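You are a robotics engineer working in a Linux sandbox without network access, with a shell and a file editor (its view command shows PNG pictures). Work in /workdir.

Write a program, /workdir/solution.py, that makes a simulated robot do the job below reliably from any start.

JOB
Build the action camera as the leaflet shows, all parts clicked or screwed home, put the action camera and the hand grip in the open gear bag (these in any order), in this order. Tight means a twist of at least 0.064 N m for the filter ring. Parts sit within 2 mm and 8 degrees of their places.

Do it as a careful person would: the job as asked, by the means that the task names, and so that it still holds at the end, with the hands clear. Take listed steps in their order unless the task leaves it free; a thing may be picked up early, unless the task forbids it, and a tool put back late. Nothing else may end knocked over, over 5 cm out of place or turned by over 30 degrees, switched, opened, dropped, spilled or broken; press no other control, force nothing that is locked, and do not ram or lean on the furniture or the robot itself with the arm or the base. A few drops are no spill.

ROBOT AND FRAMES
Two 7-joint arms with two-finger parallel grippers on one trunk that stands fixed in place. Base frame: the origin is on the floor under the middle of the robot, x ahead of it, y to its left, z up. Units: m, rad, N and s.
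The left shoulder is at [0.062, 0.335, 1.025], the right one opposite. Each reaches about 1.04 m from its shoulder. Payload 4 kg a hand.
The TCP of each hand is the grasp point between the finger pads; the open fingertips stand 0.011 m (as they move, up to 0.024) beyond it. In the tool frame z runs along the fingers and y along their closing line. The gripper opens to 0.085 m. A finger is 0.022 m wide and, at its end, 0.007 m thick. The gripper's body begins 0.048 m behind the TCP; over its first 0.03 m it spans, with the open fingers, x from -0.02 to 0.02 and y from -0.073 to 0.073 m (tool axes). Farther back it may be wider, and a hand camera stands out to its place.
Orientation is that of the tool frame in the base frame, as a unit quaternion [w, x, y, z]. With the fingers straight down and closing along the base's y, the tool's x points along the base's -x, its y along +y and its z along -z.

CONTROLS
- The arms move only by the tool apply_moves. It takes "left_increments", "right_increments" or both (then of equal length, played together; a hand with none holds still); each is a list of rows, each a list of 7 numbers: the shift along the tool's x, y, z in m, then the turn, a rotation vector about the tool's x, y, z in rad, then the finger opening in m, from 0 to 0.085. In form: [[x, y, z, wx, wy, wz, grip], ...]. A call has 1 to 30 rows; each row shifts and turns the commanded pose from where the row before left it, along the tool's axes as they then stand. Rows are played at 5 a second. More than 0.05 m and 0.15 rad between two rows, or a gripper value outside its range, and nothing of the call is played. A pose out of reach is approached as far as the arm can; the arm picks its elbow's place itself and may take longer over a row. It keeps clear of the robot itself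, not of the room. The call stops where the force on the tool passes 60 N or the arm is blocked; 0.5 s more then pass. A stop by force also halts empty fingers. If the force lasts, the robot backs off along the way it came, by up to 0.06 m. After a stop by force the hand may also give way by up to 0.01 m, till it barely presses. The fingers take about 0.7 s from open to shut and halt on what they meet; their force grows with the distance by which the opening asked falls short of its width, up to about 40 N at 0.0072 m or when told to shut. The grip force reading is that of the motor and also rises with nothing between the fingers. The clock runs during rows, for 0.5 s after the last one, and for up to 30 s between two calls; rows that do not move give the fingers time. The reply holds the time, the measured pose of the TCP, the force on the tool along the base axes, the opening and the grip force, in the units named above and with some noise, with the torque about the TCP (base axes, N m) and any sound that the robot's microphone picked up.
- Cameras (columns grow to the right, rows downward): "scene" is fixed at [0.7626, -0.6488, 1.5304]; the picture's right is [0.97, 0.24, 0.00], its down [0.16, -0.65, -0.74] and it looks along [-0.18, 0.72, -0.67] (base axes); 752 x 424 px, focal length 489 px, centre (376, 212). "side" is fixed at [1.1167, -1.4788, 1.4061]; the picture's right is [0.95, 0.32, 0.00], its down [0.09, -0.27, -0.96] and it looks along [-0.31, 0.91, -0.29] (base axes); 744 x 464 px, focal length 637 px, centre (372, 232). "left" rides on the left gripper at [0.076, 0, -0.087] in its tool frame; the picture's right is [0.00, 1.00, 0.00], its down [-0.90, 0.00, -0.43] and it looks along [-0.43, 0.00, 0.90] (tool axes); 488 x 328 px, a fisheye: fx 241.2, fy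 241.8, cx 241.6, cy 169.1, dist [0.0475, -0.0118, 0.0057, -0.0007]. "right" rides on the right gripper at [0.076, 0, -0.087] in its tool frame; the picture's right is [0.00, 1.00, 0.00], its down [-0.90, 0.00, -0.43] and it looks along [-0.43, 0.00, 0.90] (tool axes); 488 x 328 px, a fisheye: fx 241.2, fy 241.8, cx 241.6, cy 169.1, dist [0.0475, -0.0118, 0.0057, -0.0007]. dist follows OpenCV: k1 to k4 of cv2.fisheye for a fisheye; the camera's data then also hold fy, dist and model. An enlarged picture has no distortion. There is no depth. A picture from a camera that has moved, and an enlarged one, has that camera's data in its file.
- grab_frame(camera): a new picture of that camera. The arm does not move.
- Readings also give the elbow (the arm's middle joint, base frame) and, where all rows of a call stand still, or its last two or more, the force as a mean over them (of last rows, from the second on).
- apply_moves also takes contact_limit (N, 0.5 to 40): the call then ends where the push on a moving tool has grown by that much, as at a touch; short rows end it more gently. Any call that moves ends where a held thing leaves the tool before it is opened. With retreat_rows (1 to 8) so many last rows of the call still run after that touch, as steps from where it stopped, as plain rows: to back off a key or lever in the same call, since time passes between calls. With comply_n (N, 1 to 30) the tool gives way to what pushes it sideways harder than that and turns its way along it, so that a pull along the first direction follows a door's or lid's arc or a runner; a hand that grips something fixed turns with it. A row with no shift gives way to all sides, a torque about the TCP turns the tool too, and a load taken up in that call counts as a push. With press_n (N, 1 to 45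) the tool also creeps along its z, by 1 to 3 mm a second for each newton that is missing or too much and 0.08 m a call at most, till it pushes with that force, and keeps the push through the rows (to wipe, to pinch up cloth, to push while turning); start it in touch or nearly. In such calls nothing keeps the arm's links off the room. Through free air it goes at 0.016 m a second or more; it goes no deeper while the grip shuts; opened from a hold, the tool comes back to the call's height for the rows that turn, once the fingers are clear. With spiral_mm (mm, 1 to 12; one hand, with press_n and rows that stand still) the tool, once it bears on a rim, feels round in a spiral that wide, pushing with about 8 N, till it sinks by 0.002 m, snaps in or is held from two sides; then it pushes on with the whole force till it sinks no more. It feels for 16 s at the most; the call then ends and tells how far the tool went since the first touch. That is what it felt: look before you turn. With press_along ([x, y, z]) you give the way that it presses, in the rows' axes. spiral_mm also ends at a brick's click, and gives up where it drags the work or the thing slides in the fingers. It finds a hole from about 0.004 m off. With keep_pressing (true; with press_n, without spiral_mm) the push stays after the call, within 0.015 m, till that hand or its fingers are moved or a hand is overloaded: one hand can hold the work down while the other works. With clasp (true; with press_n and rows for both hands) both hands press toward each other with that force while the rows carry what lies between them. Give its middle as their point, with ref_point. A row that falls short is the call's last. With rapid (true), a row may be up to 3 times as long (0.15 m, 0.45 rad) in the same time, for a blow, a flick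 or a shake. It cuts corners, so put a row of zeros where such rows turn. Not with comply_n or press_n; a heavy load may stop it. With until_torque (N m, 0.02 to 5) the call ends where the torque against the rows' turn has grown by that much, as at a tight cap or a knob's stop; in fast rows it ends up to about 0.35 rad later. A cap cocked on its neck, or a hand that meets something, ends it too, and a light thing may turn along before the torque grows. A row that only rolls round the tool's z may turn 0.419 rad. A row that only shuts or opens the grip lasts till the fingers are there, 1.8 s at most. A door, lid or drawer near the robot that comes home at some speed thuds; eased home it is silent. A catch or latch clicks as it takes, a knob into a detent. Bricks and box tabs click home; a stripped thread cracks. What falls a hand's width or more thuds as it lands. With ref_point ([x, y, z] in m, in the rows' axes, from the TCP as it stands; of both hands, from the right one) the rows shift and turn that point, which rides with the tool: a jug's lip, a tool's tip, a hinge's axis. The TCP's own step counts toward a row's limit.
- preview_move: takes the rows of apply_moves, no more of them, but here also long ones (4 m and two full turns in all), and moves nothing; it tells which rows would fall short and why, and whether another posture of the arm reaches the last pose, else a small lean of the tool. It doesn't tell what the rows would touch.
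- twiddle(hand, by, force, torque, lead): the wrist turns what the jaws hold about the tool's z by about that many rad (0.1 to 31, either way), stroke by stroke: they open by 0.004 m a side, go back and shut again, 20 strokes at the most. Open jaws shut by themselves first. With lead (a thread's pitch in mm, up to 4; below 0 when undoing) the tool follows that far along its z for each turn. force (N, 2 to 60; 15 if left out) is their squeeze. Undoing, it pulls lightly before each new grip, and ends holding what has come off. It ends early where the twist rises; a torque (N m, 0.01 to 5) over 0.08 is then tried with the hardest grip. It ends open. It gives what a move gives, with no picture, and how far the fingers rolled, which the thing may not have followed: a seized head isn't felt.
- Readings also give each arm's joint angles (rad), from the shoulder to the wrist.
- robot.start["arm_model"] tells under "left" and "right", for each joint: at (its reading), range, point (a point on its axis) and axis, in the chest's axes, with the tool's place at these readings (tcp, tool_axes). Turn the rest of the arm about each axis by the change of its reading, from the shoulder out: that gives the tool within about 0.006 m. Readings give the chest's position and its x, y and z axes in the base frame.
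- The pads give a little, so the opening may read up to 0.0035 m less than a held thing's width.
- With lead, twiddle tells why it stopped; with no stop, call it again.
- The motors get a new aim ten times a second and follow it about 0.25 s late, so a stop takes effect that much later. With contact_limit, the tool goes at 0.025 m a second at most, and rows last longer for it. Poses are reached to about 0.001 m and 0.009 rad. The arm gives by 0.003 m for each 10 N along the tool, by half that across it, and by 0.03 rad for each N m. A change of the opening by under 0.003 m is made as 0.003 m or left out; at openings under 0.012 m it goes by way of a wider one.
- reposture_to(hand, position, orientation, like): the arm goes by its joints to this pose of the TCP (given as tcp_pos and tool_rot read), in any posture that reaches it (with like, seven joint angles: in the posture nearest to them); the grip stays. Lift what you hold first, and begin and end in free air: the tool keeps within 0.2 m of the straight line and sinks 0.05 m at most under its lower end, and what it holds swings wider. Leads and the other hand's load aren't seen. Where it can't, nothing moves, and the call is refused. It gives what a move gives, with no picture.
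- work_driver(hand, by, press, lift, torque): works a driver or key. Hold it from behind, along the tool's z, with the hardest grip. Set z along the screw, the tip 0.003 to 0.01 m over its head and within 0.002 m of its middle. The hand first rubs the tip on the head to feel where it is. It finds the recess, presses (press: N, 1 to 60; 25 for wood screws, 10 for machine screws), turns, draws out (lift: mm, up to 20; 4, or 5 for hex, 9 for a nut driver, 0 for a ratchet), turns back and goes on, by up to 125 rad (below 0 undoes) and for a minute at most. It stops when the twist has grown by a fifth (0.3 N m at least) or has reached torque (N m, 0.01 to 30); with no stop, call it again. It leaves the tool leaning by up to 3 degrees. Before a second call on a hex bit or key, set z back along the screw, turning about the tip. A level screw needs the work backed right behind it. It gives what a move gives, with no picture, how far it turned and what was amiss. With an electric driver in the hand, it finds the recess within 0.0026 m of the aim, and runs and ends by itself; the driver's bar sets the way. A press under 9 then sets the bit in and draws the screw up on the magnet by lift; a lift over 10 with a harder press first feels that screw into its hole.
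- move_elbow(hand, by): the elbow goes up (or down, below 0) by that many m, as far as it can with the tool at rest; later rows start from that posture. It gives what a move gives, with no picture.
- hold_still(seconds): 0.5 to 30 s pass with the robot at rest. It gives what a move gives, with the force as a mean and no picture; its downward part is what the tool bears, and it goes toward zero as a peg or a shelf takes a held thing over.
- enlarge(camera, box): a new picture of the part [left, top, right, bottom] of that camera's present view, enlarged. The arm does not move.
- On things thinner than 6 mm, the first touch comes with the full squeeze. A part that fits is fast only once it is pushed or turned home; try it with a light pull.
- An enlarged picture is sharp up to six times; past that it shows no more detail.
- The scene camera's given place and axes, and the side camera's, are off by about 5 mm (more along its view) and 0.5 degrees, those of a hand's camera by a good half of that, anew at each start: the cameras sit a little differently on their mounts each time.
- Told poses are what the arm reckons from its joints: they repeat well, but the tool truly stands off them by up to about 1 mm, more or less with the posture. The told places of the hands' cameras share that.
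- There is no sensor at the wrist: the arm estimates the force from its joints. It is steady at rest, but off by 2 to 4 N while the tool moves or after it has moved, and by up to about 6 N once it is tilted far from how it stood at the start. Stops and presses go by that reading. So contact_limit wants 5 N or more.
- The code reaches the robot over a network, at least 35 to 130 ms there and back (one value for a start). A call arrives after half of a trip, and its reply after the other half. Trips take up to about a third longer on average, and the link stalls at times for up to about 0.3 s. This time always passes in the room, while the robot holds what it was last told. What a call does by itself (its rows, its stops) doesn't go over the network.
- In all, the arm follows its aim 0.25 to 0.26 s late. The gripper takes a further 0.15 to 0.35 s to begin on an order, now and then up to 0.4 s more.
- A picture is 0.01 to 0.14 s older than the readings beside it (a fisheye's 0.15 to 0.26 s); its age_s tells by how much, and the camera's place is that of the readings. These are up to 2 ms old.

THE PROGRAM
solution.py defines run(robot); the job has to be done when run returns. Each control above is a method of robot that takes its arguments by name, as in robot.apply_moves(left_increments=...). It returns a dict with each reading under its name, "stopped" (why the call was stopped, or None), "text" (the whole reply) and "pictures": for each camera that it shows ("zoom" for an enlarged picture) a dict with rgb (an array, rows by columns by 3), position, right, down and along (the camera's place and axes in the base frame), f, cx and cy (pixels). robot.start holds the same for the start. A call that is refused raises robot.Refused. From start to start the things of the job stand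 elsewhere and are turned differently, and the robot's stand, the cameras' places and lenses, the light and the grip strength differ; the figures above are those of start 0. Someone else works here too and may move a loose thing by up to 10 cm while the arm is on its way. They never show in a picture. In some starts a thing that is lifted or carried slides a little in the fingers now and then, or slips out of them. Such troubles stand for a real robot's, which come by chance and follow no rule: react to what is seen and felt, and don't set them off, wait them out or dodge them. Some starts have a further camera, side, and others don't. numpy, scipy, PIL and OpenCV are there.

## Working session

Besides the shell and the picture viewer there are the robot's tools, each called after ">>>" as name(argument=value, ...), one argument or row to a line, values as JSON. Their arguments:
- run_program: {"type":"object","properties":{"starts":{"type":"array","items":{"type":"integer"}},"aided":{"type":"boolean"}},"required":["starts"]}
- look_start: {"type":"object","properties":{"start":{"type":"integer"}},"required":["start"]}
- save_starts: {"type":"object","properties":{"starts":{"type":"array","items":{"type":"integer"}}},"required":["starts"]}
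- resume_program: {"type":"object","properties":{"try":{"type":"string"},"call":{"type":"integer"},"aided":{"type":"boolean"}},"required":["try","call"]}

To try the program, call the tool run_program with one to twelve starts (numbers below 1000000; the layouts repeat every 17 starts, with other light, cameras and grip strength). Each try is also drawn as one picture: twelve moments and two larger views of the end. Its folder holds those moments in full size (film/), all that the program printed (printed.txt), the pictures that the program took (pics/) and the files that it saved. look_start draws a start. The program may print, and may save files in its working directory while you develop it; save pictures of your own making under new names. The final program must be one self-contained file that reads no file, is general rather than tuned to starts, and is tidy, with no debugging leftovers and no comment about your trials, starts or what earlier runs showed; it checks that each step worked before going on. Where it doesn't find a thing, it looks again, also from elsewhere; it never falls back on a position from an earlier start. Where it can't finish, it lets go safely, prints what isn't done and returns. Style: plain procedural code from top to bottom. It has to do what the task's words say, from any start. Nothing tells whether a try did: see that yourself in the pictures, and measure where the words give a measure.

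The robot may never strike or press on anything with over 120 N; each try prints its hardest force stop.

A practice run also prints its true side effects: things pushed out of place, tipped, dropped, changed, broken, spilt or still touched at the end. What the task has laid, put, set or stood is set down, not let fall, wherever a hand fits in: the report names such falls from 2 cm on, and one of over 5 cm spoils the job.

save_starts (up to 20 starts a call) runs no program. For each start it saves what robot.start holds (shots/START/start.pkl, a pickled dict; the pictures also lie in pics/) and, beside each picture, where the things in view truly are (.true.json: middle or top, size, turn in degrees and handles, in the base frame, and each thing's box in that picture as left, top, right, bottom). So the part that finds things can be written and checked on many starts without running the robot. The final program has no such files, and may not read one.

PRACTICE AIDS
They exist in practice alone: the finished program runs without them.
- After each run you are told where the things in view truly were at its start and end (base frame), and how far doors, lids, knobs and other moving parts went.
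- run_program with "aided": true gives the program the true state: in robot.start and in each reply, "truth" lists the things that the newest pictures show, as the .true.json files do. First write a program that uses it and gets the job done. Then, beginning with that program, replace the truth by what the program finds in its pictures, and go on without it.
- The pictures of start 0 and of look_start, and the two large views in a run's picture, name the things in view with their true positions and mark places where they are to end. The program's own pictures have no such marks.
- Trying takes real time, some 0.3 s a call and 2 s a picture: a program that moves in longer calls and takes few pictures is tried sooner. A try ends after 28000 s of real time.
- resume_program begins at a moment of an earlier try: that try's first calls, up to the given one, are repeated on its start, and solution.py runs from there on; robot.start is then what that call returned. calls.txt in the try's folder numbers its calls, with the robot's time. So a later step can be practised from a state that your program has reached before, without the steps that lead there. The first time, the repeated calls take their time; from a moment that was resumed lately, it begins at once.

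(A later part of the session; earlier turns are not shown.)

```bash
cd /workdir; cat src/g_move.py src/h_look.py
```

```text
# ---------------------------------------------------------------- moving
# One hand works at a time, the other waits aside.

class Mishap(Exception):
    """A step didn't work out; it calls for a new look and another try."""


def ask(method, **arguments):
    reply = getattr(state["robot"], method)(**arguments)
    if "left_tcp_pos" in reply:
        state["reading"] = reply
    if any(line.startswith("heard") and "snap" in line for line in reply["text"].splitlines()):
        state["snapped"] = True
    return reply


def reading(name):
    return state["reading"][f"{state['hand']}_{name}"]


def tcp():
    return shift(reading("tcp_pos")) @ turn(Rotation.from_quat(np.roll(reading("tool_rot"), -1)).as_rotvec())


def aim():
    """Where the tool is told to be; it stands off that by a little, as the joints stick and slip."""
    return state["aim"][state["hand"]]


def raised(pose, height):
    return shift(0, 0, height) @ pose


def play(poses, **options):
    """One call that leads the tool through the poses; returns why it was stopped, or None."""
    steps = [inverse(a) @ b for a, b in zip([aim(), *poses], poses)]
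    rows = [[*step[:3, 3].tolist(), *rotvec_of(step).tolist(), float(state["opening"])] for step in steps]
    stopped = ask("apply_moves", **{state["hand"] + "_increments": rows}, **options)["stopped"]
    # The reading is trusted where it is far from the reckoning, and the more the longer the move was.
    error = inverse(poses[-1]) @ tcp()
    error = np.r_[error[:3, 3], rotvec_of(error)]
    trust = np.repeat([min(0.2 + 2.5 * sum(np.linalg.norm(step[:3, 3]) for step in steps), 1), 0.2], 3)
    state["aim"][state["hand"]] = poses[-1] @ motion(np.where(abs(error) > np.repeat([1.5 * MM, 0.015], 3), 1, trust) * error)
    return stopped


def follow(poses, **options):
    """Leads the tool through the poses; tells whether a touch ended the move. Where it is blocked, it backs off."""
    path = [aim(), *poses]
    for first in range(0, len(poses), 30):
        stopped = play(poses[first:first + 30], **options)
        check_hold()
        if stopped and "as much as was asked" in stopped:
            return True
        if stopped and "left the tool" in stopped:
            play([aim()] * 4)
            check_hold()
            raise Mishap(f"the {state['held']} has shifted in the fingers")
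        if stopped:
            reached = np.argmin([np.linalg.norm(pose[:3] - tcp()[:3]) for pose in path])
            play(between(state["hand"], aim(), path[max(reached - 2, 0)], 0.02))
            raise Mishap(stopped)
    return False


def check_hold():
    name = state["held"]
    if name and reading("gripper_width") < max(state["width"] - 5 * MM, state["width"] / 2):
        state["held"] = None
        raise Mishap(f"the {name} slipped out of the fingers")


def straight(goal, step=0.03, **options):
    return follow(between(state["hand"], aim(), goal, step), **options)


def set_fingers(opening):
    state["opening"] = opening
    follow([aim()])


def settle(goal, tolerance=0.8 * MM):
    """Goes to the goal, and to it again from close by till the joints don't stick beside it."""
    straight(goal)
    for _ in range(5):
        error = (inverse(goal) @ tcp())[:3, 3]
        if np.linalg.norm(error[:2]) < tolerance and abs(error[2]) < MM:
            return
        follow([raised(goal, 1.5 * MM) @ shift(MM, MM, 0), goal])


def grown(heights, margin):
    size = 2 * int(round(margin / CELL)) + 1
    return cv2.dilate(heights, cv2.getStructuringElement(cv2.MORPH_ELLIPSE, (size, size)))


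@cache
def hand_points(*openings):
    return np.vstack([points_of(PALM), *[points_of(fingers_shape(opening)) for opening in openings]])


def headroom(pose, points, heights):
    """How far the lowest of the points stays above the map; below zero where they would strike it."""
    points = carry(pose, points)
    return (points[:, 2] - heights[cells_of(points)]).min()


def within_reach(tool):
    """The pose, leaned as far as it takes for the arm to reach it with its wrist bent."""
    for _ in range(40):
        stretch, bearing, bend, _ = posture(state["hand"], tool)
        if stretch < 0.726 and bend > 0.3:
            break
        lean = (0.02 if bend > 0.3 else -0.02) * np.array([np.sin(bearing), -np.cos(bearing), 0])
        tool = shift(tool[:3, 3]) @ turn(lean) @ shift(-tool[:3, 3]) @ tool
    return tool


def parking():
    side = 1 if state["hand"] == "left" else -1
    return shift(0.33, 0.4 * side, 1.1) @ fingers_down(np.pi + 0.24 * side)


def unwind():
    """Lifts an arm whose wrist has flipped over, and brings it back into its usual posture."""
    swivel, bend, roll = reading("joint angles")[4:]
    if abs(swivel) < 2.2 and bend > 0 and abs(roll) < 2.95:
        return
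    play(between(state["hand"], aim(), raised(aim(), 1.05 - aim()[2, 3])))
    quaternion = np.roll(Rotation.from_matrix(parking()[:3, :3]).as_quat(), 1)
    ask("reposture_to", hand=state["hand"], position=parking()[:3, 3].tolist(), orientation=quaternion.tolist(),
        like=[-0.24, 0.0, 0.0, 1.6, 0.0, 1.5, 0.0])
    state["aim"][state["hand"]] = tcp()


def low_route(line, points, heights):
    """The line, bent and lowered such that a load that slips out falls only a little, and not off the table."""
    margins, points = room(~table_top()), thinned(points, 1500)
    share, across = np.linspace(0, np.pi, len(line)), np.cross(UP, (line[-1] - line[0])[:3, 3])
    routes = []
    for bow, wave in square(0.45, 0.15):
        route = np.array(line)
        route[:, :3, 3] += np.outer(bow * np.sin(share) + wave / 2 * np.sin(2 * share), across)
        route[1:, 2, 3] -= [headroom(pose, points, heights) for pose in route[1:]]
        places = route[:, :3, 3]
        risk = 1 + 50 * ((route @ state["grip"])[:, 2, 3] - TABLE) + 40 * (0.12 - margins[cells_of(places)]).clip(0)
        risk += [200 * max(posture(state["hand"], pose)[0] - 0.72, 0) for pose in route]
        routes.append((risk[1:] @ np.linalg.norm(np.diff(places, axis=0), axis=1), route))
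    return min(routes, key=lambda route: route[0])[1]


def travel(goal, opening=None):
    """Goes to the goal, and on the way rises just enough to pass over what stands there."""
    unwind()
    hand, start = state["hand"], aim()
    opening = state["opening"] if opening is None else opening
    points, heights = hand_points(round(reading("gripper_width"), 3)), grown(relief(), 0.016)
    line = [start, *map(within_reach, between(hand, start, goal, 0.02))]
    if state["held"]:
        points = np.vstack([points, carry(state["grip"], points_of(state["shapes"][state["held"]]))])
        line = low_route(line, points, heights)
    else:
        points = np.vstack([points, hand_points(opening)])
    levels = np.array([pose[2, 3] + max(0.012 - headroom(pose, points, heights), 0) for pose in line])
    path = [start]
    for i, pose in enumerate(line):
        path += between(hand, path[-1], within_reach(raised(pose, levels[max(i - 2, 0):i + 3].max() - pose[2, 3])))
    state["opening"] = opening
    follow([*path[1:], path[-1], *between(hand, path[-1], goal, 0.02), goal])
    if np.linalg.norm((tcp() - goal)[:3, 3]) > 4 * MM:
        straight(goal)
    if np.linalg.norm((tcp() - goal)[:3, 3]) > 8 * MM or np.linalg.norm(rotvec_of(inverse(goal) @ tcp())) > 0.06:
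        raise Mishap("the arm fell short")


def use(hand):
    if hand != state["hand"]:
        travel(parking(), OPEN)
        state["hand"] = hand


def backward():
    """The level direction from the board toward the wall."""
    board = state["at"]["board"]
    return board[:3, 1] * np.sign(board[:3, 1] @ board[:3, 3])


def strain(hand, tool):
    """How awkward a pose is for an arm; infinite where it is out of reach or near the shelf behind the board."""
    stretch, _, bend, roll = posture(hand, tool)
    lean = np.arccos(np.clip(-tool[2, 2], -1, 1))
    if not (0.3 < stretch < 0.725 and 0.35 < bend < 1.95 and abs(roll) < 2.4 and lean < 1.05):
        return np.inf
    wrist = tool[:3, 3] - WRIST * tool[:3, 2] - state["at"]["board"][:3, 3]
    if wrist[2] > 0.56 and wrist @ backward() > 0.1:
        return np.inf
    return 15 * max(stretch - 0.63, 0) + 2 * max(0.55 - bend, 0) + 0.05 * roll**2 + lean**2


def push():
    """The force with which the tool presses along its fingers."""
    return -tcp()[:3, 2] @ reading("ft_force")


def ease_off(idle):
    """Backs off till the tool presses no more than it did in free air."""
    for _ in range(6):
        if push() < idle + 2.5:
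            return
        follow([aim() @ shift(0, 0, -0.3 * MM * (push() - idle))] * 2)


# ---------------------------------------------------------------- looking

# The share of its edges that a thing shows at least where it has been found.
FOUND = 0.45


def told_camera(shot):
    pose = shift(shot["position"])
    pose[:3, :3] = Rotation.from_matrix(np.transpose([shot["right"], shot["down"], shot["along"]])).as_matrix()
    return pose


def photograph(target, radius):
    """An enlarged picture by the working hand of what lies within radius of the target."""
    hand = state["hand"]
    lens = state["robot"].start["pictures"][hand]
    ray = carry(inverse(tcp() @ MOUNT), target)
    angle = np.arccos(unit(ray)[2])
    middle = (lens["cx"], lens["cy"]) + lens["f"] * (angle + lens["dist"][0] * angle**3) * unit(ray[:2])
    half = int(np.clip(lens["f"] * radius / np.linalg.norm(ray), 41, 160))
    middle = np.clip(middle, half, np.subtract(lens["rgb"].shape[1::-1], half)).astype(int)
    shot = ask("enlarge", camera=hand, box=np.r_[middle - half, middle + half].tolist())["pictures"]["zoom"]
    image = cv2.GaussianBlur(shot["rgb"].astype(np.float32), (0, 0), 0.7) / state["tint"].get(hand, np.float32(1))
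    tool = shift(-state["offset"][hand]) @ told_camera(shot) @ inverse(MOUNT)
    blinds = moved(tool, fingers_shape(round(reading("gripper_width"), 4)))["solids"]
    return masked({"hand": hand, "tool": tool, "f": shot["f"], "centre": np.array([shot["cx"], shot["cy"]]) - 0.5,
                   "image": image, "blinds": blinds, "free": np.ones(image.shape[:2], bool)}, blinds, 1.5 * MM)


def past_load(picture):
    """The picture without what the hand holds."""
    if not state["held"]:
        return picture
    solids = moved(picture["tool"] @ state["grip"], state["shapes"][state["held"]])["solids"]
    return masked(dict(picture, blinds=picture["blinds"] + solids), solids, 1.5 * MM)


def viewpoint(hand, target, distance, lean, roll=0.0, slant=0.24):
    """The tool pose from which the camera sees the target at this distance, slanted from the fingers' line."""
    x, y, _ = target - SHOULDER[hand]
    eye = MOUNT[:3, 3] + distance * np.array([-np.sin(slant), 0, np.cos(slant)])
    return shift(target) @ turn(0, 0, np.arctan2(y, x)) @ turn(0, -lean, 0) @ fingers_down(np.pi + roll) @ shift(-eye)


def solids_but(*names):
    return [solid for name in state["at"] if name not in names for solid in placed(name)["solids"]]


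def look_at(name, distance, radius, slant=0.24, across=None):
    """A picture of a thing from a pose with a clear view of it; with across, from that direction or its opposite."""
    shape = placed(name)
    target, points = middle_of(shape), thinned(shape["edges"], 60)[:, :3]
    others, heights = solids_but(name, "board"), grown(relief(), 0.016)
    options = []
    for hand in [state["hand"]] if state["held"] else HANDS:
        for lean in np.arange(0, 0.8, 0.15):
            for roll in np.arange(-2.1, 2.2, 0.7):
                tool = viewpoint(hand, target, distance, lean, roll, slant)
                tool = raised(tool, max(0.02 - headroom(tool, hand_points(OPEN), heights), 0))
                eye = carry(tool, MOUNT[:3, 3])
                cost = strain(hand, tool) + 0.5 * (hand != state["hand"]) + 10 * hidden(points, eye, others).mean()
                options.append((cost - (0 if across is None else 8 * abs(across @ unit(eye - target))), hand, tool))
    _, hand, tool = min(options, key=lambda option: option[0])
    use(hand)
    travel(tool)
    return past_load(photograph(target, radius))


def tint_of(images):
    """The colour in which a camera shows the board's mat, which is the coolest of what is bright and wide."""
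    colours = np.vstack([image.reshape(-1, 3)[::7] for image in images]) + 8
    colours = colours[(colours[:, 1] > np.percentile(colours[:, 1], 55)) & (colours.max(1) < 255)]
    coolness = colours[:, 2] / colours[:, 0]
    low, high = np.percentile(coolness, (70, 90))
    tint = colours[(coolness > low) & (coolness < high)].mean(0) - 8
    return np.float32(tint / tint[1])


def overview():
    """Pictures that together show the whole work place."""
    pictures = []
    for hand in sorted(HANDS, key=lambda hand: hand != state["hand"]):
        use(hand)
        near, far = (0.13, 0.22) if hand == "left" else (-0.13, -0.13)
        for target, distance, lean in (((0.42, near, 0.76), 0.4, 0.24), ((0.68, far, 0.76), 0.43, 0.55)):
            travel(viewpoint(hand, np.array(target), distance, lean), OPEN)
            pictures.append(photograph(np.array(target), 0.54 * distance))
        if hand not in state["tint"]:
            state["tint"][hand] = tint_of([picture["image"] for picture in pictures[-2:]])
            for picture in pictures[-2:]:
                picture["image"] /= state["tint"][hand]
    return pictures


def draw_map(pictures, names):
    """Puts the furniture and these loose things on the map; what isn't seen stays off it."""
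    packed = {name: inverse(state["at"]["bag"]) @ state["at"][name] for name in state["packed"]}
    for name in FURNITURE:
        board = [] if name == "board" else placed("board")["solids"]
        pose, score = find_furniture(name, [masked(picture, board, 2 * MM) for picture in pictures])
        if score < 0.12:
            raise Mishap(f"the {name} isn't to be seen")
        state["at"][name] = pose
        if name != "board":
            pictures = [masked(picture, placed(name)["solids"], 2 * MM) for picture in pictures]
    state["at"] = {name: state["at"][name] for name in FURNITURE}
    state["at"].update({name: state["at"]["bag"] @ pose for name, pose in packed.items()})
    if state["holder"] is not None:
        state["at"]["holder"] = state["at"]["board"] @ state["holder"]
    for name in names:
        pose, score = find_part(name, pictures, relief())
        if score > 0.12:
            state["at"][name] = pose
        if score > 0.25:
            pictures = [masked(picture, placed(name)["solids"], MM) for picture in pictures]


def calibrate():
    """Finds how the working hand's camera truly sits, from the finger pads at several openings."""
    hand, sights = state["hand"], []
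    spots = carry(state["at"]["board"], np.c_[square(0.2, 0.05) * (1, 0), np.full(81, 9 * MM)])
    spot = min(spots, key=lambda spot: abs(np.linalg.norm(spot - SHOULDER[hand]) - 0.6))
    travel(within_reach(viewpoint(hand, spot, 0.29, 0, slant=0.6)))
    for opening in (0.012, 0.035, 0.06, OPEN):
        set_fingers(opening)
        ask("hold_still", seconds=0.8)
        picture = photograph(tcp()[:3, 3], max(opening / 2 + 0.022, 0.03))
        sights.append((pads_shape(reading("gripper_width")),
                       dict(picture, tool=np.eye(4), blinds=[], free=np.ones_like(picture["free"]),
                            colours=np.full((len(COLOURS), *picture["free"].shape), 0.4, np.float32))))
    pads, picture = sights[1]
    starts = np.array([shift(MOUNT[:3, :3] @ (x, y, z)) for x, y in square(7.5 * MM, 1.5 * MM) for z in (-5 * MM, 0, 5 * MM)])
    mount = inverse(search(pads, starts, [picture], MM, np.array([2, 2, 4, 10, 10, 10]) * MM)[0]) @ MOUNT
    prior = np.diag(1 / np.repeat([0.004, 0.006], 3) ** 2)
    for blur in (3, 2, 2, 1.5, 1.5, 1, 1, 1, 1):
        state["mount"][hand], lever, off = mount, -adjoint(mount), inverse(MOUNT) @ mount
        normals, pulls, _ = zip(*[edge_terms(pads, np.eye(4), picture, blur) for pads, picture in sights])
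        mount = mount @ motion(np.linalg.solve(lever.T @ sum(normals) @ lever + prior,
                                               lever.T @ sum(pulls) - prior @ np.r_[off[:3, 3], rotvec_of(off)]))


def survey():
    """Maps all that lies about."""
    pictures = overview()
    for hand in sorted(set(HANDS) - set(state["calibrated"]), key=lambda hand: hand != state["hand"]):
        if not state["at"]:
            draw_map(pictures, ["hand grip"])
        use(hand)
        calibrate()
        state["calibrated"].append(hand)
    draw_map(pictures, [name for name in LOOSE if name not in (*state["fitted"], *state["packed"])])


def radius_of(name):
    return np.ptp(state["shapes"][name]["edges"][:, :3], axis=0).max() / 2


def sighting(name, picture, reach=4 * MM, sure=None):
    """The pose of a thing whose place is known to within reach, or as sure as given, and the share of its edges that show."""
    shape, pose = state["shapes"][name], state["at"][name]
    level = abs(pose[2, :3]).max() > 0.999
    up, tilt = (pose[2, :3].round(), 0.003) if level else (pose[2, :3], 0.05)
    spin = 0.001 if name in ROUND and up[2] == 1 else 0.1
    doubt = np.array([sure, sure, sure, tilt, tilt, sure / 0.05] if sure else [2 * MM, 2 * MM, MM, tilt, tilt, spin])
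    if not sure:
        drop = pose[2, 3] - ground()[cells_of(pose[:3, 3])]
        drop = drop if level and up[2] == 1 and abs(drop) < 3 * MM else 0
        starts = np.array([shift(x, y, -drop) @ pose for x, y in square(reach, 2 * MM)])
        pose = search(shape, starts, [picture], 1.5 * MM, doubt * (1, 1, 1, 1, 1, 2), 6)[0]
    pose = nudged(pose[None], np.r_[0, 0, 0, swing(pose[:3, :3] @ up, UP)][None], middle_of(shape))[0]
    return refine(shape, pose, picture, doubt, solids_but(name, "board"))


def measure(name, picture, reach=4 * MM, sure=None):
    """Corrects the place of a thing; tells whether it shows there."""
    pose, share = sighting(name, picture, reach, sure)
    if share >= FOUND:
        state["at"][name] = pose
    return share >= FOUND


def measure_grip(picture):
    """Corrects where the held thing sits in the fingers; tells whether it shows there."""
    name, known = state["held"], state["grip"]
    shape, picture = state["shapes"][name], dict(picture, tool=np.eye(4), blinds=fingers_shape(round(reading("gripper_width"), 4))["solids"])
    doubt = np.array([1.5 * MM, 0.3 * MM, 0.7 * MM, 0.004, 0.02, 0.004])
    pose, share = refine(shape, known, picture, doubt)
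    steps = np.array([(x, 0, z, 0, pitch, 0) for x, z in square(9 * MM, 3 * MM) for pitch in np.arange(-0.45, 0.5, 0.15)])
    starts = nudged(np.tile(known, (len(steps), 1, 1)), steps, middle_of(shape))
    slid = search(shape, starts, [picture], 2 * MM, np.array([4 * MM, 0.5 * MM, 4 * MM, 0, 0.2, 0]), 6)[0]
    slid, slid_share = refine(shape, slid, picture, doubt)
    if max(share, slid_share) >= 0.3:
        state["grip"] = slid if slid_share > share + 0.05 else pose
    return max(share, slid_share) >= 0.3


def resting_pose(name, pictures):
    """How a thing lies near its mapped place, and the share of its edges that show."""
    shape, others = state["shapes"][name], solids_but(name, "board")
    places, floor = middle_of(placed(name))[:2] + square(9 * MM, 3 * MM), ground()
    starts = np.vstack([spread(name, rest, places, floor, 0.2) for rest in rests(name)])
    flat = search(shape, starts, pictures, 2 * MM, FLAT * 0.3, 8)[0]
    flat, share = refine(shape, flat, pictures[-1], np.array([2 * MM, 2 * MM, 0.5 * MM, 0.003, 0.003, 0.1]), others)
    if share < 0.75 and np.ptp(floor[cells_of(places.mean(0) + circle(2.5 * radius_of(name)))]) > 0:
        # It may lean on the edge of the board.
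        starts = np.vstack([spread(name, rest, places[::4], np.full_like(floor, TABLE + 4 * MM), 0.3) for rest in rests(name)])
        starts = np.vstack([nudged(starts, np.tile([0, 0, 0, *lean, 0], (len(starts), 1)), middle_of(shape)) for lean in circle(0.56, count=8)])
        leaning = search(shape, starts, pictures, 3 * MM, np.array([0.02, 0.02, 0.004, 0.25, 0.25, 0.5]))[0]
        leaning, leaning_share = refine(shape, leaning, pictures[-1], np.array([2 * MM, 2 * MM, MM, 0.1, 0.1, 0.1]), others)
        if leaning_share > share + 0.2:
            return leaning, leaning_share
    return flat, share


def locate(name):
    """Finds from close by how a thing lies; where it isn't in its place, looks for it round about."""
    if name not in state["at"]:
        raise Mishap(f"the {name} isn't to be seen")
    for _ in range(2):
        pictures = [look_at(name, 0.21, radius_of(name) + 0.022)]
        pose, share = resting_pose(name, pictures)
        if share >= FOUND and pose[2, 2] < 0.7:
            # Which end of a lying thing is its top shows only from the side.
            state["at"][name] = pose
            pictures.insert(0, look_at(name, 0.19, radius_of(name) + 0.022, 0.55, pose[:3, 2]))
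            pose, share = resting_pose(name, pictures)
        if share >= FOUND:
            state["at"][name] = pose
            return
        picture = masked(look_at(name, 0.32, 0.17), solids_but(name, "board"), MM)
        state["at"][name] = find_part(name, [picture], relief(name))[0]
    raise Mishap(f"the {name} isn't where it was seen")
```

```bash
cd /workdir; cat src/i_plan.py src/j_handle.py
```

```text
# ---------------------------------------------------------------- planning a move
# A goal is a cost and a pose for the thing; a grasp is the tool's pose in the thing's frame.

# A thing's widths, first the one by which it is fitted; the height of the spot gripped, and how far the fingertips pass it.
GRIPS = {"body": ((47.9, 73.8), 7, 4), "memory card": ((2.0,), 17, 4), "battery": ((40.4, 15), 16, 3),
         "lens module": ((40.8, 36), 16, 3), "front cover": ((47.9, 73.8), 8, 4), "filter ring": ((28.8,), 5, 1.5),
         "lens cap": ((35.4,), 5, 2), "shutter cap": ((13.7,), 5, 2.5), "hand grip": ((33.6,), 88, 8)}
CARD_LENGTH = 32 * MM
PITCHES = (0, 0.15, 0.3, 0.45, 0.6, 0.8, 1.0, np.pi / 2, 2.35)


def grasps(name, square_on):
    """The cost, width and pose of each grasp; with square_on, only those with which a part can be fitted."""
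    widths, height, depth = GRIPS[name]
    if name == "body" and "front cover" in state["fitted"]:
        height = 26
    count = 12 if name in ROUND else 2 if square_on else 2 * len(widths)
    for k in range(count):
        second = k % len(widths) if count == 4 else 0
        yaw = 2 * np.pi * k / count + (np.pi / 2 if name == "memory card" else 0)
        for pitch in {sign * pitch for pitch in PITCHES[:1 if square_on else None] for sign in (1, -1)}:
            # A slanted finger reaches lower with its corner.
            width, past = widths[second] * MM, (depth - 3 * abs(np.sin(2 * pitch))) * MM
            yield (0.6 * min(abs(pitch), 0.5) + 0.3 * second, width, shift(0, 0, height * MM) @ turn(0, 0, yaw)
                   @ turn(0, pitch, 0) @ fingers_down(0) @ shift(0, 0, past - fingertip(width)))


def card_pinches():
    """The grasps of a card that lies flat: by its ends, with the pads' lower corners, as yet 3 mm too high."""
    for side in (1, -1):
        for pitch in (0.6, 0.8, 1.0, np.pi / 2):
            for yaw in (0, np.pi):
                yield (0, CARD_LENGTH, turn(0, 0, side * np.pi / 2 - np.pi / 2) @ shift(6.8 * MM, 0, 19 * MM) @ turn(0, pitch, 0)
                       @ shift(6.1 * MM, 0, fingertip(CARD_LENGTH) - 4.9 * MM) @ fingers_down(yaw))


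def opening_for(width):
    return round(min(width + 11 * MM, OPEN), 4)


def effort(hand, tool, width, maps):
    """The cost of having the hand there: for its strain, and for each margin that it doesn't keep."""
    cost = max(strain(hand, tool), strain(hand, raised(tool, 0.04)))
    if cost == np.inf:
        return cost
    points = hand_points(width, opening_for(width))
    for heights, penalty in zip(maps, (0.4, 0.8, np.inf)):
        if headroom(tool, points, heights) > MM:
            break
        cost += penalty
    return cost


def choose(name, goals, square_on=False, without=None):
    """The best hand, width, grasp and goal for moving a thing, or None."""
    heights = relief(name, without)
    maps = [grown(heights, margin * MM) for margin in (10, 6, 2)]
    ways = list(card_pinches() if name == "memory card" and not square_on else grasps(name, square_on))
    picks = [(cost + 0.2 * (hand != state["hand"]) + effort(hand, state["at"][name] @ grasp, width, maps), hand, width, grasp)
             for hand in HANDS for cost, width, grasp in ways]
    least, best = np.inf, None
    for pick_cost, hand, width, grasp in sorted(picks, key=lambda pick: pick[0]):
        for goal_cost, goal in sorted(goals, key=lambda goal: goal[0]):
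            if pick_cost + goal_cost >= least:
                break
            cost = pick_cost + goal_cost + effort(hand, goal @ grasp, width, maps)
            if cost < least:
                least, best = cost, (hand, width, grasp, goal)
    return best


def spot_costs(name):
    """Cell by cell, how bad a place it is for setting the thing down."""
    heights, floor = relief(name), ground()
    radius = 1.2 * radius_of(name) if name != "hand grip" else 0.018
    level = room(~table_top() | (cv2.morphologyEx(floor, cv2.MORPH_GRADIENT, np.ones((3, 3))) > MM)) - radius
    clear = room((heights > floor + MM) | (floor > TABLE + 0.02)) - radius
    from_tall = room(heights > TABLE + 0.07)
    reach = sum((np.linalg.norm(GRID - SHOULDER[hand][:2], axis=2) - 0.6).clip(0) for hand in HANDS)
    cost = 40 * (0.025 - level).clip(0) + 40 * (0.035 - clear).clip(0) + 30 * (0.11 - from_tall).clip(0) + 8 * reach
    cost += 20 * (0.09 - clear).clip(0) if name == "hand grip" else 0.7 * (floor < TABLE + MM)
    return np.where((level > 5 * MM) & (clear > 8 * MM), cost, np.inf)


def free_spots(name):
    """Goals for setting a thing aside: upright if it can be, else lying such that it can be stood up next."""
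    floor, here = ground(), held_pose() if state["held"] else state["at"][name]
    cost = spot_costs(name) + 2 * np.linalg.norm(GRID - here[:2, 3], axis=2)
    card = name == "memory card"
    goals = [(0, state["at"]["holder"] @ shift(0, 0, 4 * MM) @ turn(0, 0, yaw)) for yaw in (0, np.pi) if card]
    for _ in range(8):
        cell = np.unravel_index(cost.argmin(), cost.shape)
        outward = unit(np.r_[GRID[cell], 0])
        for rest in rests(name)[card:1 if here[2, 2] > 0.7 else None] if cost[cell] < np.inf else []:
            for yaw in np.arange(12) * np.pi / 6:
                goal = shift(*GRID[cell], floor[cell]) @ turn(0, 0, yaw) @ rest
                goals.append((cost[cell] + (0 if rest[2, 2] > 0.7 else 8 + 3 * abs(goal[:3, 2] @ outward)), goal))
        cost[np.linalg.norm(GRID - GRID[cell], axis=2) < 0.03] = np.inf
    return goals


def obstacle(name, goals, spared, square_on=False):
    """The nearest loose thing without which there would be a way to move this one."""
    others = [other for other in LOOSE if other in state["at"] and other not in (name, "memory card", *spared, *state["packed"])]
    others.sort(key=lambda other: np.linalg.norm(state["at"][other][:3, 3] - state["at"][name][:3, 3]))
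    return next((other for other in others if choose(name, goals, square_on, other)), None)


# ---------------------------------------------------------------- picking up and setting down

def way_out(tool):
    """The direction in which the open fingers leave a thing: as near to upward as their faces allow."""
    return unit(UP - tool[2, 1] * tool[:3, 1])


def backed_off(tool, distance):
    return shift(distance * way_out(tool)) @ tool


def inspect(name):
    return measure(name, photograph(middle_of(placed(name)), radius_of(name) + 0.014))


def pick(name, hand, width, grasp):
    """Takes the thing up; returns False, with nothing touched, if the last look doesn't show it."""
    use(hand)
    travel(backed_off(state["at"][name] @ grasp, 0.035), opening_for(width))
    if not inspect(name):
        return False
    tool = state["at"][name] @ grasp
    straight(backed_off(tool, 0.028))
    if straight(backed_off(tool, 3 * MM), 5 * MM, contact_limit=8):
        raise Mishap(f"the fingers met something on the way to the {name}")
    settle(tool)
    if name == "memory card" and width == CARD_LENGTH:
        straight(raised(tool, -8 * MM), MM, contact_limit=5)
    set_fingers(0)
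    if abs(reading("gripper_width") - width) > min(3.5 * MM, width / 2):
        raise Mishap(f"the fingers missed the {name}")
    x, _, z = (inverse(tcp()) @ tool)[:3, 3]
    state.update(held=name, width=width, grip=shift(x, 0, z) @ inverse(grasp))
    pose = state["at"].pop(name)
    if name == "memory card" and state["holder"] is None:
        state["at"]["holder"], state["holder"] = pose, inverse(state["at"]["board"]) @ pose
        state["shapes"][name] = SHAPES[name]
    straight(raised(aim(), 0.016), 5 * MM)
    return True


def held_pose():
    return tcp() @ state["grip"]


def release():
    state["at"][state["held"]], state["held"] = held_pose(), None
    set_fingers(opening_for(state["width"]))
    straight(backed_off(aim(), 0.035), 0.01)


def look_at_load():
    name = state["held"]
    return photograph(carry(held_pose(), middle_of(state["shapes"][name])), radius_of(name) + 0.014)


def set_down(goal, rise=0.016):
    """Lowers the held thing to the goal till it bears, and lets it go."""
    name = state["held"]
    if name == "memory card" and goal[2, 2] > 0.7:
        return stand_in_holder(inverse(state["at"]["holder"]) @ goal)
    travel(within_reach(raised(goal, rise) @ inverse(state["grip"])))
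    measure_grip(look_at_load())
    tool = goal @ inverse(state["grip"])
    settle(within_reach(raised(tool, rise - 4 * MM)))
    for _ in range(2):
        if not straight(tool, 5 * MM, contact_limit=6):
            straight(raised(tool, -0.025), 2 * MM, contact_limit=6)
        if held_pose()[2, 3] < goal[2, 3] + 4 * MM:
            release()
            if not inspect(name):
                locate(name)
            return
        straight(raised(aim(), 5 * MM))
    raise Mishap(f"the {name} met something on its way down")


def stand_in_holder(seat):
    """Sticks the held card into its holder; the two then count as one thing again."""
    travel(raised(state["at"]["holder"] @ seat, 0.017) @ inverse(state["grip"]))
    for x, y in ((0, 0), (0, 0), (1, 0), (-1, 0), (0, 1), (0, -1), (1.8, 0), (-1.8, 0)):
        picture = photograph(held_pose()[:3, 3], 0.036)
        measure_grip(picture)
        measure("holder", past_load(picture))
        goal = state["at"]["holder"] @ shift(x * MM, y * MM, 0) @ seat
        settle(raised(goal, 8 * MM) @ inverse(state["grip"]), 0.5 * MM)
        straight(goal @ inverse(state["grip"]), MM, contact_limit=5)
        if held_pose()[2, 3] < goal[2, 3] + 2 * MM:
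            release()
            state["at"]["memory card"], state["holder"] = state["at"].pop("holder"), None
            state["shapes"]["memory card"] = CARD_IN_HOLDER
            return
        straight(raised(aim(), 0.012), 5 * MM)
    raise Mishap("the memory card doesn't go into its holder")


def put_aside(name, spared=()):
    """Moves a thing to a free spot, after whatever is in the way of that."""
    for _ in range(3):
        locate(name)
        goals = free_spots(name)
        choice = choose(name, goals)
        if not choice:
            other = obstacle(name, goals, spared)
            if not other:
                break
            put_aside(other, (name, *spared))
        elif pick(name, *choice[:3]):
            return set_down(choice[3])
    raise Mishap(f"the {name} can't be got at")


def fetch(name, goals_for, square_on=False):
    """Picks a thing up so that it can go to one of its goals, and returns that goal.
    Where there is no such way, the thing or what hinders it is first set down elsewhere."""
    for _ in range(5):
        locate(name)
        goals = goals_for(name)
        choice = choose(name, goals, square_on)
        if not choice:
            fallen = state["at"][name][2, 2] < 0.7
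            other = None if fallen else obstacle(name, goals, (), square_on)
            put_aside(other or ("body" if name == "memory card" and not fallen else name), (name,))
        elif pick(name, *choice[:3]):
            return choice[3]
    raise Mishap(f"the {name} can't be got at")
```

```bash
cd /workdir; cat src/k_build.py src/l_job.py
```

```text
# ---------------------------------------------------------------- building

# The leaflet's order. For each part, in mm from the body's foot: its place along the body, its height when home,
# the height from which on it has to be in line, and that below which it has found its way in.
SEATS = {"memory card": (SLOT_X, 4, 13.5, 8), "battery": (BATTERY_X, 4, 14, 8), "lens module": (LENS_X, 4, 14, 12.5),
         "front cover": (0, 14, 28.5, 20), "filter ring": (LENS_X, 31.2, 40.5, 37), "lens cap": (LENS_X, 35, 41.5, 39),
         "shutter cap": (POST_X, 32, 36.5, 35.5)}
# For the parts that snap in, in mm: the height of the face that is pressed, and the opening of the fingers on it.
SNAPS = {"lens module": (24, 26), "front cover": (17, 30), "lens cap": (10, 0), "shutter cap": (9, 0)}
# Where to aim, along the tool's x and y in mm, as long as a part bears on a rim.
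SIDESTEPS = ((0, 0), (0, 0), (0, 0.4), (0, -0.4), (0.5, 0), (-0.5, 0), (0, 0), (0.4, 0.6), (-0.4, -0.6), (-0.4, 0.6), (0.4, -0.6))


def seats(name):
    x, z = SEATS[name][:2]
    count = 12 if name in ROUND else SAME.get(name, 1)
    return [(0, state["at"]["body"] @ shift(x * MM, 0, z * MM) @ turn(0, 0, 2 * np.pi * k / count)) for k in range(count)]


def place_body():
    """Sees to it that the body stands level, with room about it, where both arms work well."""
    for _ in range(3):
        body, costs = state["at"]["body"], -grown(-spot_costs("body"), 8 * MM)
        if body[2, 2] > 0.999 and costs[cells_of(body[:3, 3])] < costs.min() + (2.5 if state["fitted"] else 0.8):
            return
        put_aside("body")


def height_in_body():
    return (inverse(state["at"]["body"]) @ held_pose())[2, 3] / MM


def tool_for(seat, height, x=0, y=0):
    """The tool pose that holds the part over its seat at this height, and aside along the tool's x and y, all in mm."""
    return state["at"]["body"] @ raised(seat, height * MM - seat[2, 3]) @ inverse(state["grip"]) @ shift(x * MM, y * MM, 0)


def press(*forces):
    """Presses along the fingers with one force after the other, till something snaps."""
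    for force in forces:
        if not state["snapped"]:
            follow([aim()] * 6, press_n=force)


def measure_both(picture, reach=4 * MM, sure=None):
    """Corrects the places of the held part and of the body; tells whether the body shows."""
    if not measure_grip(picture):
        raise Mishap(f"the {state['held']} isn't to be seen in the fingers")
    return (sure and measure("body", past_load(picture), sure=sure)) or measure("body", past_load(picture), reach)


def hover(name, seat):
    """Brings the held part near its seat, with the body in view, and measures both."""
    for _ in range(3):
        if strain(state["hand"], tool_for(seat, 56)) == np.inf:
            break
        travel(tool_for(seat, 56, -radius_of(name) / MM - 15))
        if measure_both(photograph((held_pose()[:3, 3] + middle_of(placed("body"))) / 2, radius_of(name) / 2 + 0.05), 8 * MM):
            return
        locate("body")
    raise Mishap("the body isn't where it was seen")


def hook_cover(side):
    """Lowers one long wall of the cover beside the parts, draws the body along by it, and so levels the cover over them."""
    wall = shift(0, side * 21.1 * MM, 0)
    steps = ((-0.8, 1.6, 31, 0.12), (-0.8, 1.6, 25.5, 0.12), (-0.8, -1, 25.5, 0.12), (-0.8, -2, 25.5, 0), (0, -1.5, 25.5, 0))
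    tools = [state["at"]["body"] @ shift(x * MM, side * y * MM, z * MM) @ wall @ turn(-side * tilt, 0, 0) @ inverse(state["grip"] @ wall)
             for x, y, z, tilt in steps]
    settle(tools[0])
    if follow([pose for a, b in zip(tools, tools[1:]) for pose in between(state["hand"], a, b, 2 * MM, 0.025)], contact_limit=8):
        return False
    state["at"]["body"] = state["at"]["body"] @ shift(0, -side * 1.5 * MM, 0)
    return True


def insert(name, seat):
    """Lines the held part up with its seat, given in the body's frame, pushes it in and lets it go."""
    _, home, entry, inside_at = SEATS[name]
    hover(name, seat)
    straight(tool_for(seat, 56))
    if straight(tool_for(seat, entry + 4), 5 * MM, contact_limit=8):
        raise Mishap(f"the {name} met something on its way down")
    state["snapped"] = False
    for attempt, sidestep in enumerate(SIDESTEPS):
        if not measure_both(photograph((held_pose()[:3, 3] + middle_of(placed("body"))) / 2, 0.046), sure=0.5 * MM):
            raise Mishap("the body isn't where it was seen")
        idle = push()
        if name != "front cover":
            settle(tool_for(seat, entry + 2, *sidestep), (0.35 if name == "memory card" else 0.6) * MM)
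        if name != "front cover" or hook_cover((-1) ** attempt):
            straight(tool_for(seat, home - 3, *sidestep), 2 * MM, contact_limit=6)
            press(10)
        if height_in_body() < inside_at:
            if name in SNAPS:
                press(18)
            ease_off(idle)
            return release()
        ease_off(idle)
        straight(raised(aim(), (entry + 4 - height_in_body()) * MM), 5 * MM)
        settle(tool_for(seat, entry + 4))
    raise Mishap(f"the {name} doesn't go in")


def over_seat(name, opening, tips, roll=None):
    """The tool pose with its fingertips so many mm above the fitted part's foot, at the least strain or at this roll."""
    seat = state["at"]["body"] @ state["fitted"][name]
    place = shift(*seat[:2, 3], seat[2, 3] + tips * MM + fingertip(opening))
    if roll is not None:
        x, y, _ = place[:3, 3] - SHOULDER[state["hand"]]
        return place @ fingers_down(np.arctan2(y, x) + np.pi + roll)
    yaws = np.arctan2(seat[1, 0], seat[0, 0]) + np.arange(0, 2 * np.pi, np.pi / 6 if name in ROUND else np.pi)
    return min((place @ fingers_down(yaw) for yaw in yaws), key=lambda tool: strain(state["hand"], tool))


def dress_body(name, gap):
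    """Lets the body's shape show the part last put in, so many mm above its home."""
    part = moved(raised(state["fitted"][name], gap * MM), SHAPES[name])
    state["shapes"]["body"] = exposed(joined(state["bare"], part, overlap=0))


def gap_of(name):
    """How many mm the part last put in stands above its home; where it isn't there, it counts as loose again."""
    picture, seat, bare = photograph(middle_of(placed("body")), 0.052), state["fitted"][name], state["bare"]
    # The body is sought with the part at home, and without all that the part may hide wherever it stands.
    swept = [solid for gap in (0, 7) for solid in moved(raised(seat, gap * MM), SHAPES[name])["solids"]]
    state["shapes"]["body"] = exposed(dict(bare, solids=bare["solids"] + swept))
    sightings = [sighting("body", picture, 8 * MM)]
    dress_body(name, 0)
    body, share = max(*sightings, sighting("body", picture, 8 * MM), key=lambda sighting: sighting[1])
    if share < FOUND:
        raise Mishap("the body isn't where it was seen")
    state["at"]["body"], seat = body, body @ seat
    doubt = np.array([0.4 * MM, 0.4 * MM, 2 * MM, 0.01, 0.01, 0.01])
    fits = [refine(SHAPES[name], raised(seat, gap * MM), picture, doubt, moved(body, bare)["solids"]) for gap in np.arange(0, 9, 1.5)]
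    pose, share = max(fits, key=lambda fit: fit[1] - 0.02 * abs(fit[0] - seat)[2, 3] / MM)
    if share < FOUND:
        del state["fitted"][name]
        state["shapes"]["body"] = bare
        raise Mishap(f"the {name} isn't in its place")
    gap = (pose - seat)[2, 3] / MM
    dress_body(name, max(gap, 0))
    return gap


def snap_home(name):
    """Presses the part down with the fingertips till it has snapped in."""
    face, opening = SNAPS[name][0], SNAPS[name][1] * MM
    for attempt in range(4):
        gap = gap_of(name)
        if gap < (1.2 if state["snapped"] else 0.6 if attempt else -np.inf):
            return
        state["snapped"] = False
        travel(over_seat(name, opening, face + gap + 16), opening)
        straight(over_seat(name, opening, face - 4), 3 * MM, contact_limit=6)
        press(18, 26, 33, 39, 45)
        state["opening"] = opening_for(GRIPS[name][0][0] * MM)
        straight(raised(aim(), 0.04), 0.01)
    raise Mishap(f"the {name} doesn't snap in")


def body_turn(picture, most):
    """How far the body has turned clockwise about the lens, up to most; its place is corrected."""
    before, shape = state["at"]["body"], state["shapes"]["body"]
    lens = shift(LENS_X * MM, 0, 0)
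    starts = np.array([shift(x, y, 0) @ before @ lens @ turn(0, 0, -angle) @ inverse(lens)
                       for angle in np.arange(-0.1, most + 0.1, 0.05) for x, y in square(4 * MM, 2 * MM)])
    state["at"]["body"] = search(shape, starts, [picture], 2 * MM, FLAT * 0.1, 6)[0]
    if not measure("body", picture, 2 * MM):
        raise Mishap("the body isn't where it was seen")
    return -rotvec_of(inverse(before) @ state["at"]["body"])[2]


def twist(name, strokes):
    """Grips the ring anew and turns it stroke by stroke; tells whether it took the body round with it.
    The hand presses meanwhile, so that the body holds still up to well over the twist that is asked for."""
    width, roll = GRIPS[name][0][0] * MM, sum(strokes) / 2
    travel(over_seat(name, width, 35, roll), opening_for(width))
    gap_of(name)
    tool = over_seat(name, width, 5.5, roll)
    straight(raised(tool, 0.02))
    if straight(raised(tool, 3 * MM), 5 * MM, contact_limit=8):
        raise Mishap(f"the fingers met something on the way to the {name}")
    settle(tool)
    idle, state["snapped"] = push(), False
    set_fingers(0)
    if abs(reading("gripper_width") - width) > 3.5 * MM:
        raise Mishap(f"the fingers missed the {name}")
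    press(15)
    for stroke in strokes:
        follow([aim() @ turn(0, 0, angle) for angle in np.linspace(0, stroke, 13)[1:]], press_n=15)
        turned = body_turn(photograph(middle_of(placed("body")), 0.055), stroke) > 0.15
        if turned:
            break
    ease_off(idle)
    set_fingers(opening_for(width))
    straight(raised(aim(), 0.03), 0.01)
    return turned


def screw_home(name):
    """Screws the ring down. A short stroke proves it tight: there the fingertips can't have slid down to rub on the cover."""
    for _ in range(9):
        if twist(name, [1.7] * 3) and twist(name, [0.6]) and gap_of(name) < 1.2:
            return
    raise Mishap(f"the {name} doesn't screw down")


def fit(name):
    """Puts a part in its place, unless it is there already, and makes it fast."""
    if name in state["fitted"]:
        travel(over_seat(name, OPEN, 50), OPEN)
    else:
        locate("body")
        place_body()
        goal = fetch(name, seats, square_on=True)
        seat = inverse(state["at"]["body"]) @ goal
        insert(name, seat)
        del state["at"][name]
        state["fitted"][name], state["bare"] = seat, state["shapes"]["body"]
        dress_body(name, 0)
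    if name in SNAPS:
        snap_home(name)
    elif name == "filter ring":
        screw_home(name)
    elif gap_of(name) > 1.8:
        raise Mishap(f"the {name} doesn't sit in its place")
    dress_body(name, 0)


# ---------------------------------------------------------------- packing

def locate_bag():
    picture = look_at("bag", 0.36, 0.17)
    known = state["at"]["bag"]
    starts = spread("bag", np.eye(4), known[:2, 3] + square(0.12, 0.015), np.full(GRID.shape[:2], TABLE), 0.15)
    pose, score = search(SHAPES["bag"], starts, [masked(picture, solids_but("bag", *state["packed"]), 2 * MM)], 0.008, FLAT * 0.3, finest=0.6 * MM)
    if score < 0.05:
        raise Mishap("the bag isn't where it was seen")
    state["at"]["bag"] = pose


def bag_spots(name):
    """Goals on the bag's floor: for the camera across its middle, for the hand grip beside that."""
    bag, heights = state["at"]["bag"], grown(relief(name), 6 * MM)
    if name == "body":
        places = [(x, y, z, side * np.pi / 2) for x in (-6, 0, 6) for y in (-6, 0, 6) for z in (0, 6, 12) for side in (1, -1)]
    else:
        places = [(x, y, z, 0) for x in (-52, -46, 46, 52) for y in (-12, 0, 12) for z in (0, 4, 8)]
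    goals = [(0.25 * z + 0.02 * abs(y), bag @ shift(x * MM, y * MM, (z + 1) * MM) @ turn(0, 0, yaw)) for x, y, z, yaw in places]
    return [(cost, goal) for cost, goal in goals if headroom(goal, points_of(state["shapes"][name]), heights) > -2 * MM]


def pack(name):
    locate_bag()
    set_down(fetch(name, bag_spots), 0.14)
    state["packed"].append(name)
    straight(within_reach(raised(aim(), 0.085)))
    straight(shift(-0.17 * backward()) @ aim())


# ---------------------------------------------------------------- the job

def recover():
    """Frees the hand and lifts it clear."""
    if state["held"]:
        straight(raised(aim(), 0.02))
        if not measure_grip(look_at_load()):
            # It hangs askew, and perhaps lower.
            state["grip"] = shift(0, 0, 0.018) @ state["grip"]
        goals = free_spots(state["held"])
        set_down(min(goals, key=lambda goal: goal[0] + strain(state["hand"], goal[1] @ inverse(state["grip"])))[1])
    elif tcp()[2, 3] < TABLE + 0.2:
        set_fingers(min(reading("gripper_width") + 0.01, OPEN))
        straight(raised(aim(), 0.04))


def run(robot):
    state.update(robot=robot, reading=robot.start, opening=OPEN, held=None, holder=None, snapped=False, at={}, tint={},
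                 aim={}, offset={}, calibrated=[], fitted={}, packed=[], mount={hand: MOUNT for hand in HANDS},
                 shapes=dict(SHAPES, **{"memory card": CARD_IN_HOLDER}))
    for hand in reversed(HANDS):
        state["hand"] = hand
        state["aim"][hand] = tcp()
        state["offset"][hand] = (told_camera(robot.start["pictures"][hand]) @ inverse(MOUNT) - tcp())[:3, 3]
    use("right")
    work(robot, [(fit, name) for name in SEATS] + [(pack, "body"), (pack, "hand grip")])


def work(robot, steps):
    for attempt in range(8):
        try:
            if attempt:
                recover()
            survey()
            while steps:
                step, name = steps[0]
                step(name)
                steps.pop(0)
            break
        except (Mishap, robot.Refused) as mishap:
            print(f"{steps[0][1]}: {mishap}")
    try:
        if steps:
            recover()
        travel(parking(), OPEN)
    except (Mishap, robot.Refused) as mishap:
        print(mishap)
    print("not done: " + ", ".join(f"{step.__name__} the {name}" for step, name in steps) if steps else "done")
```

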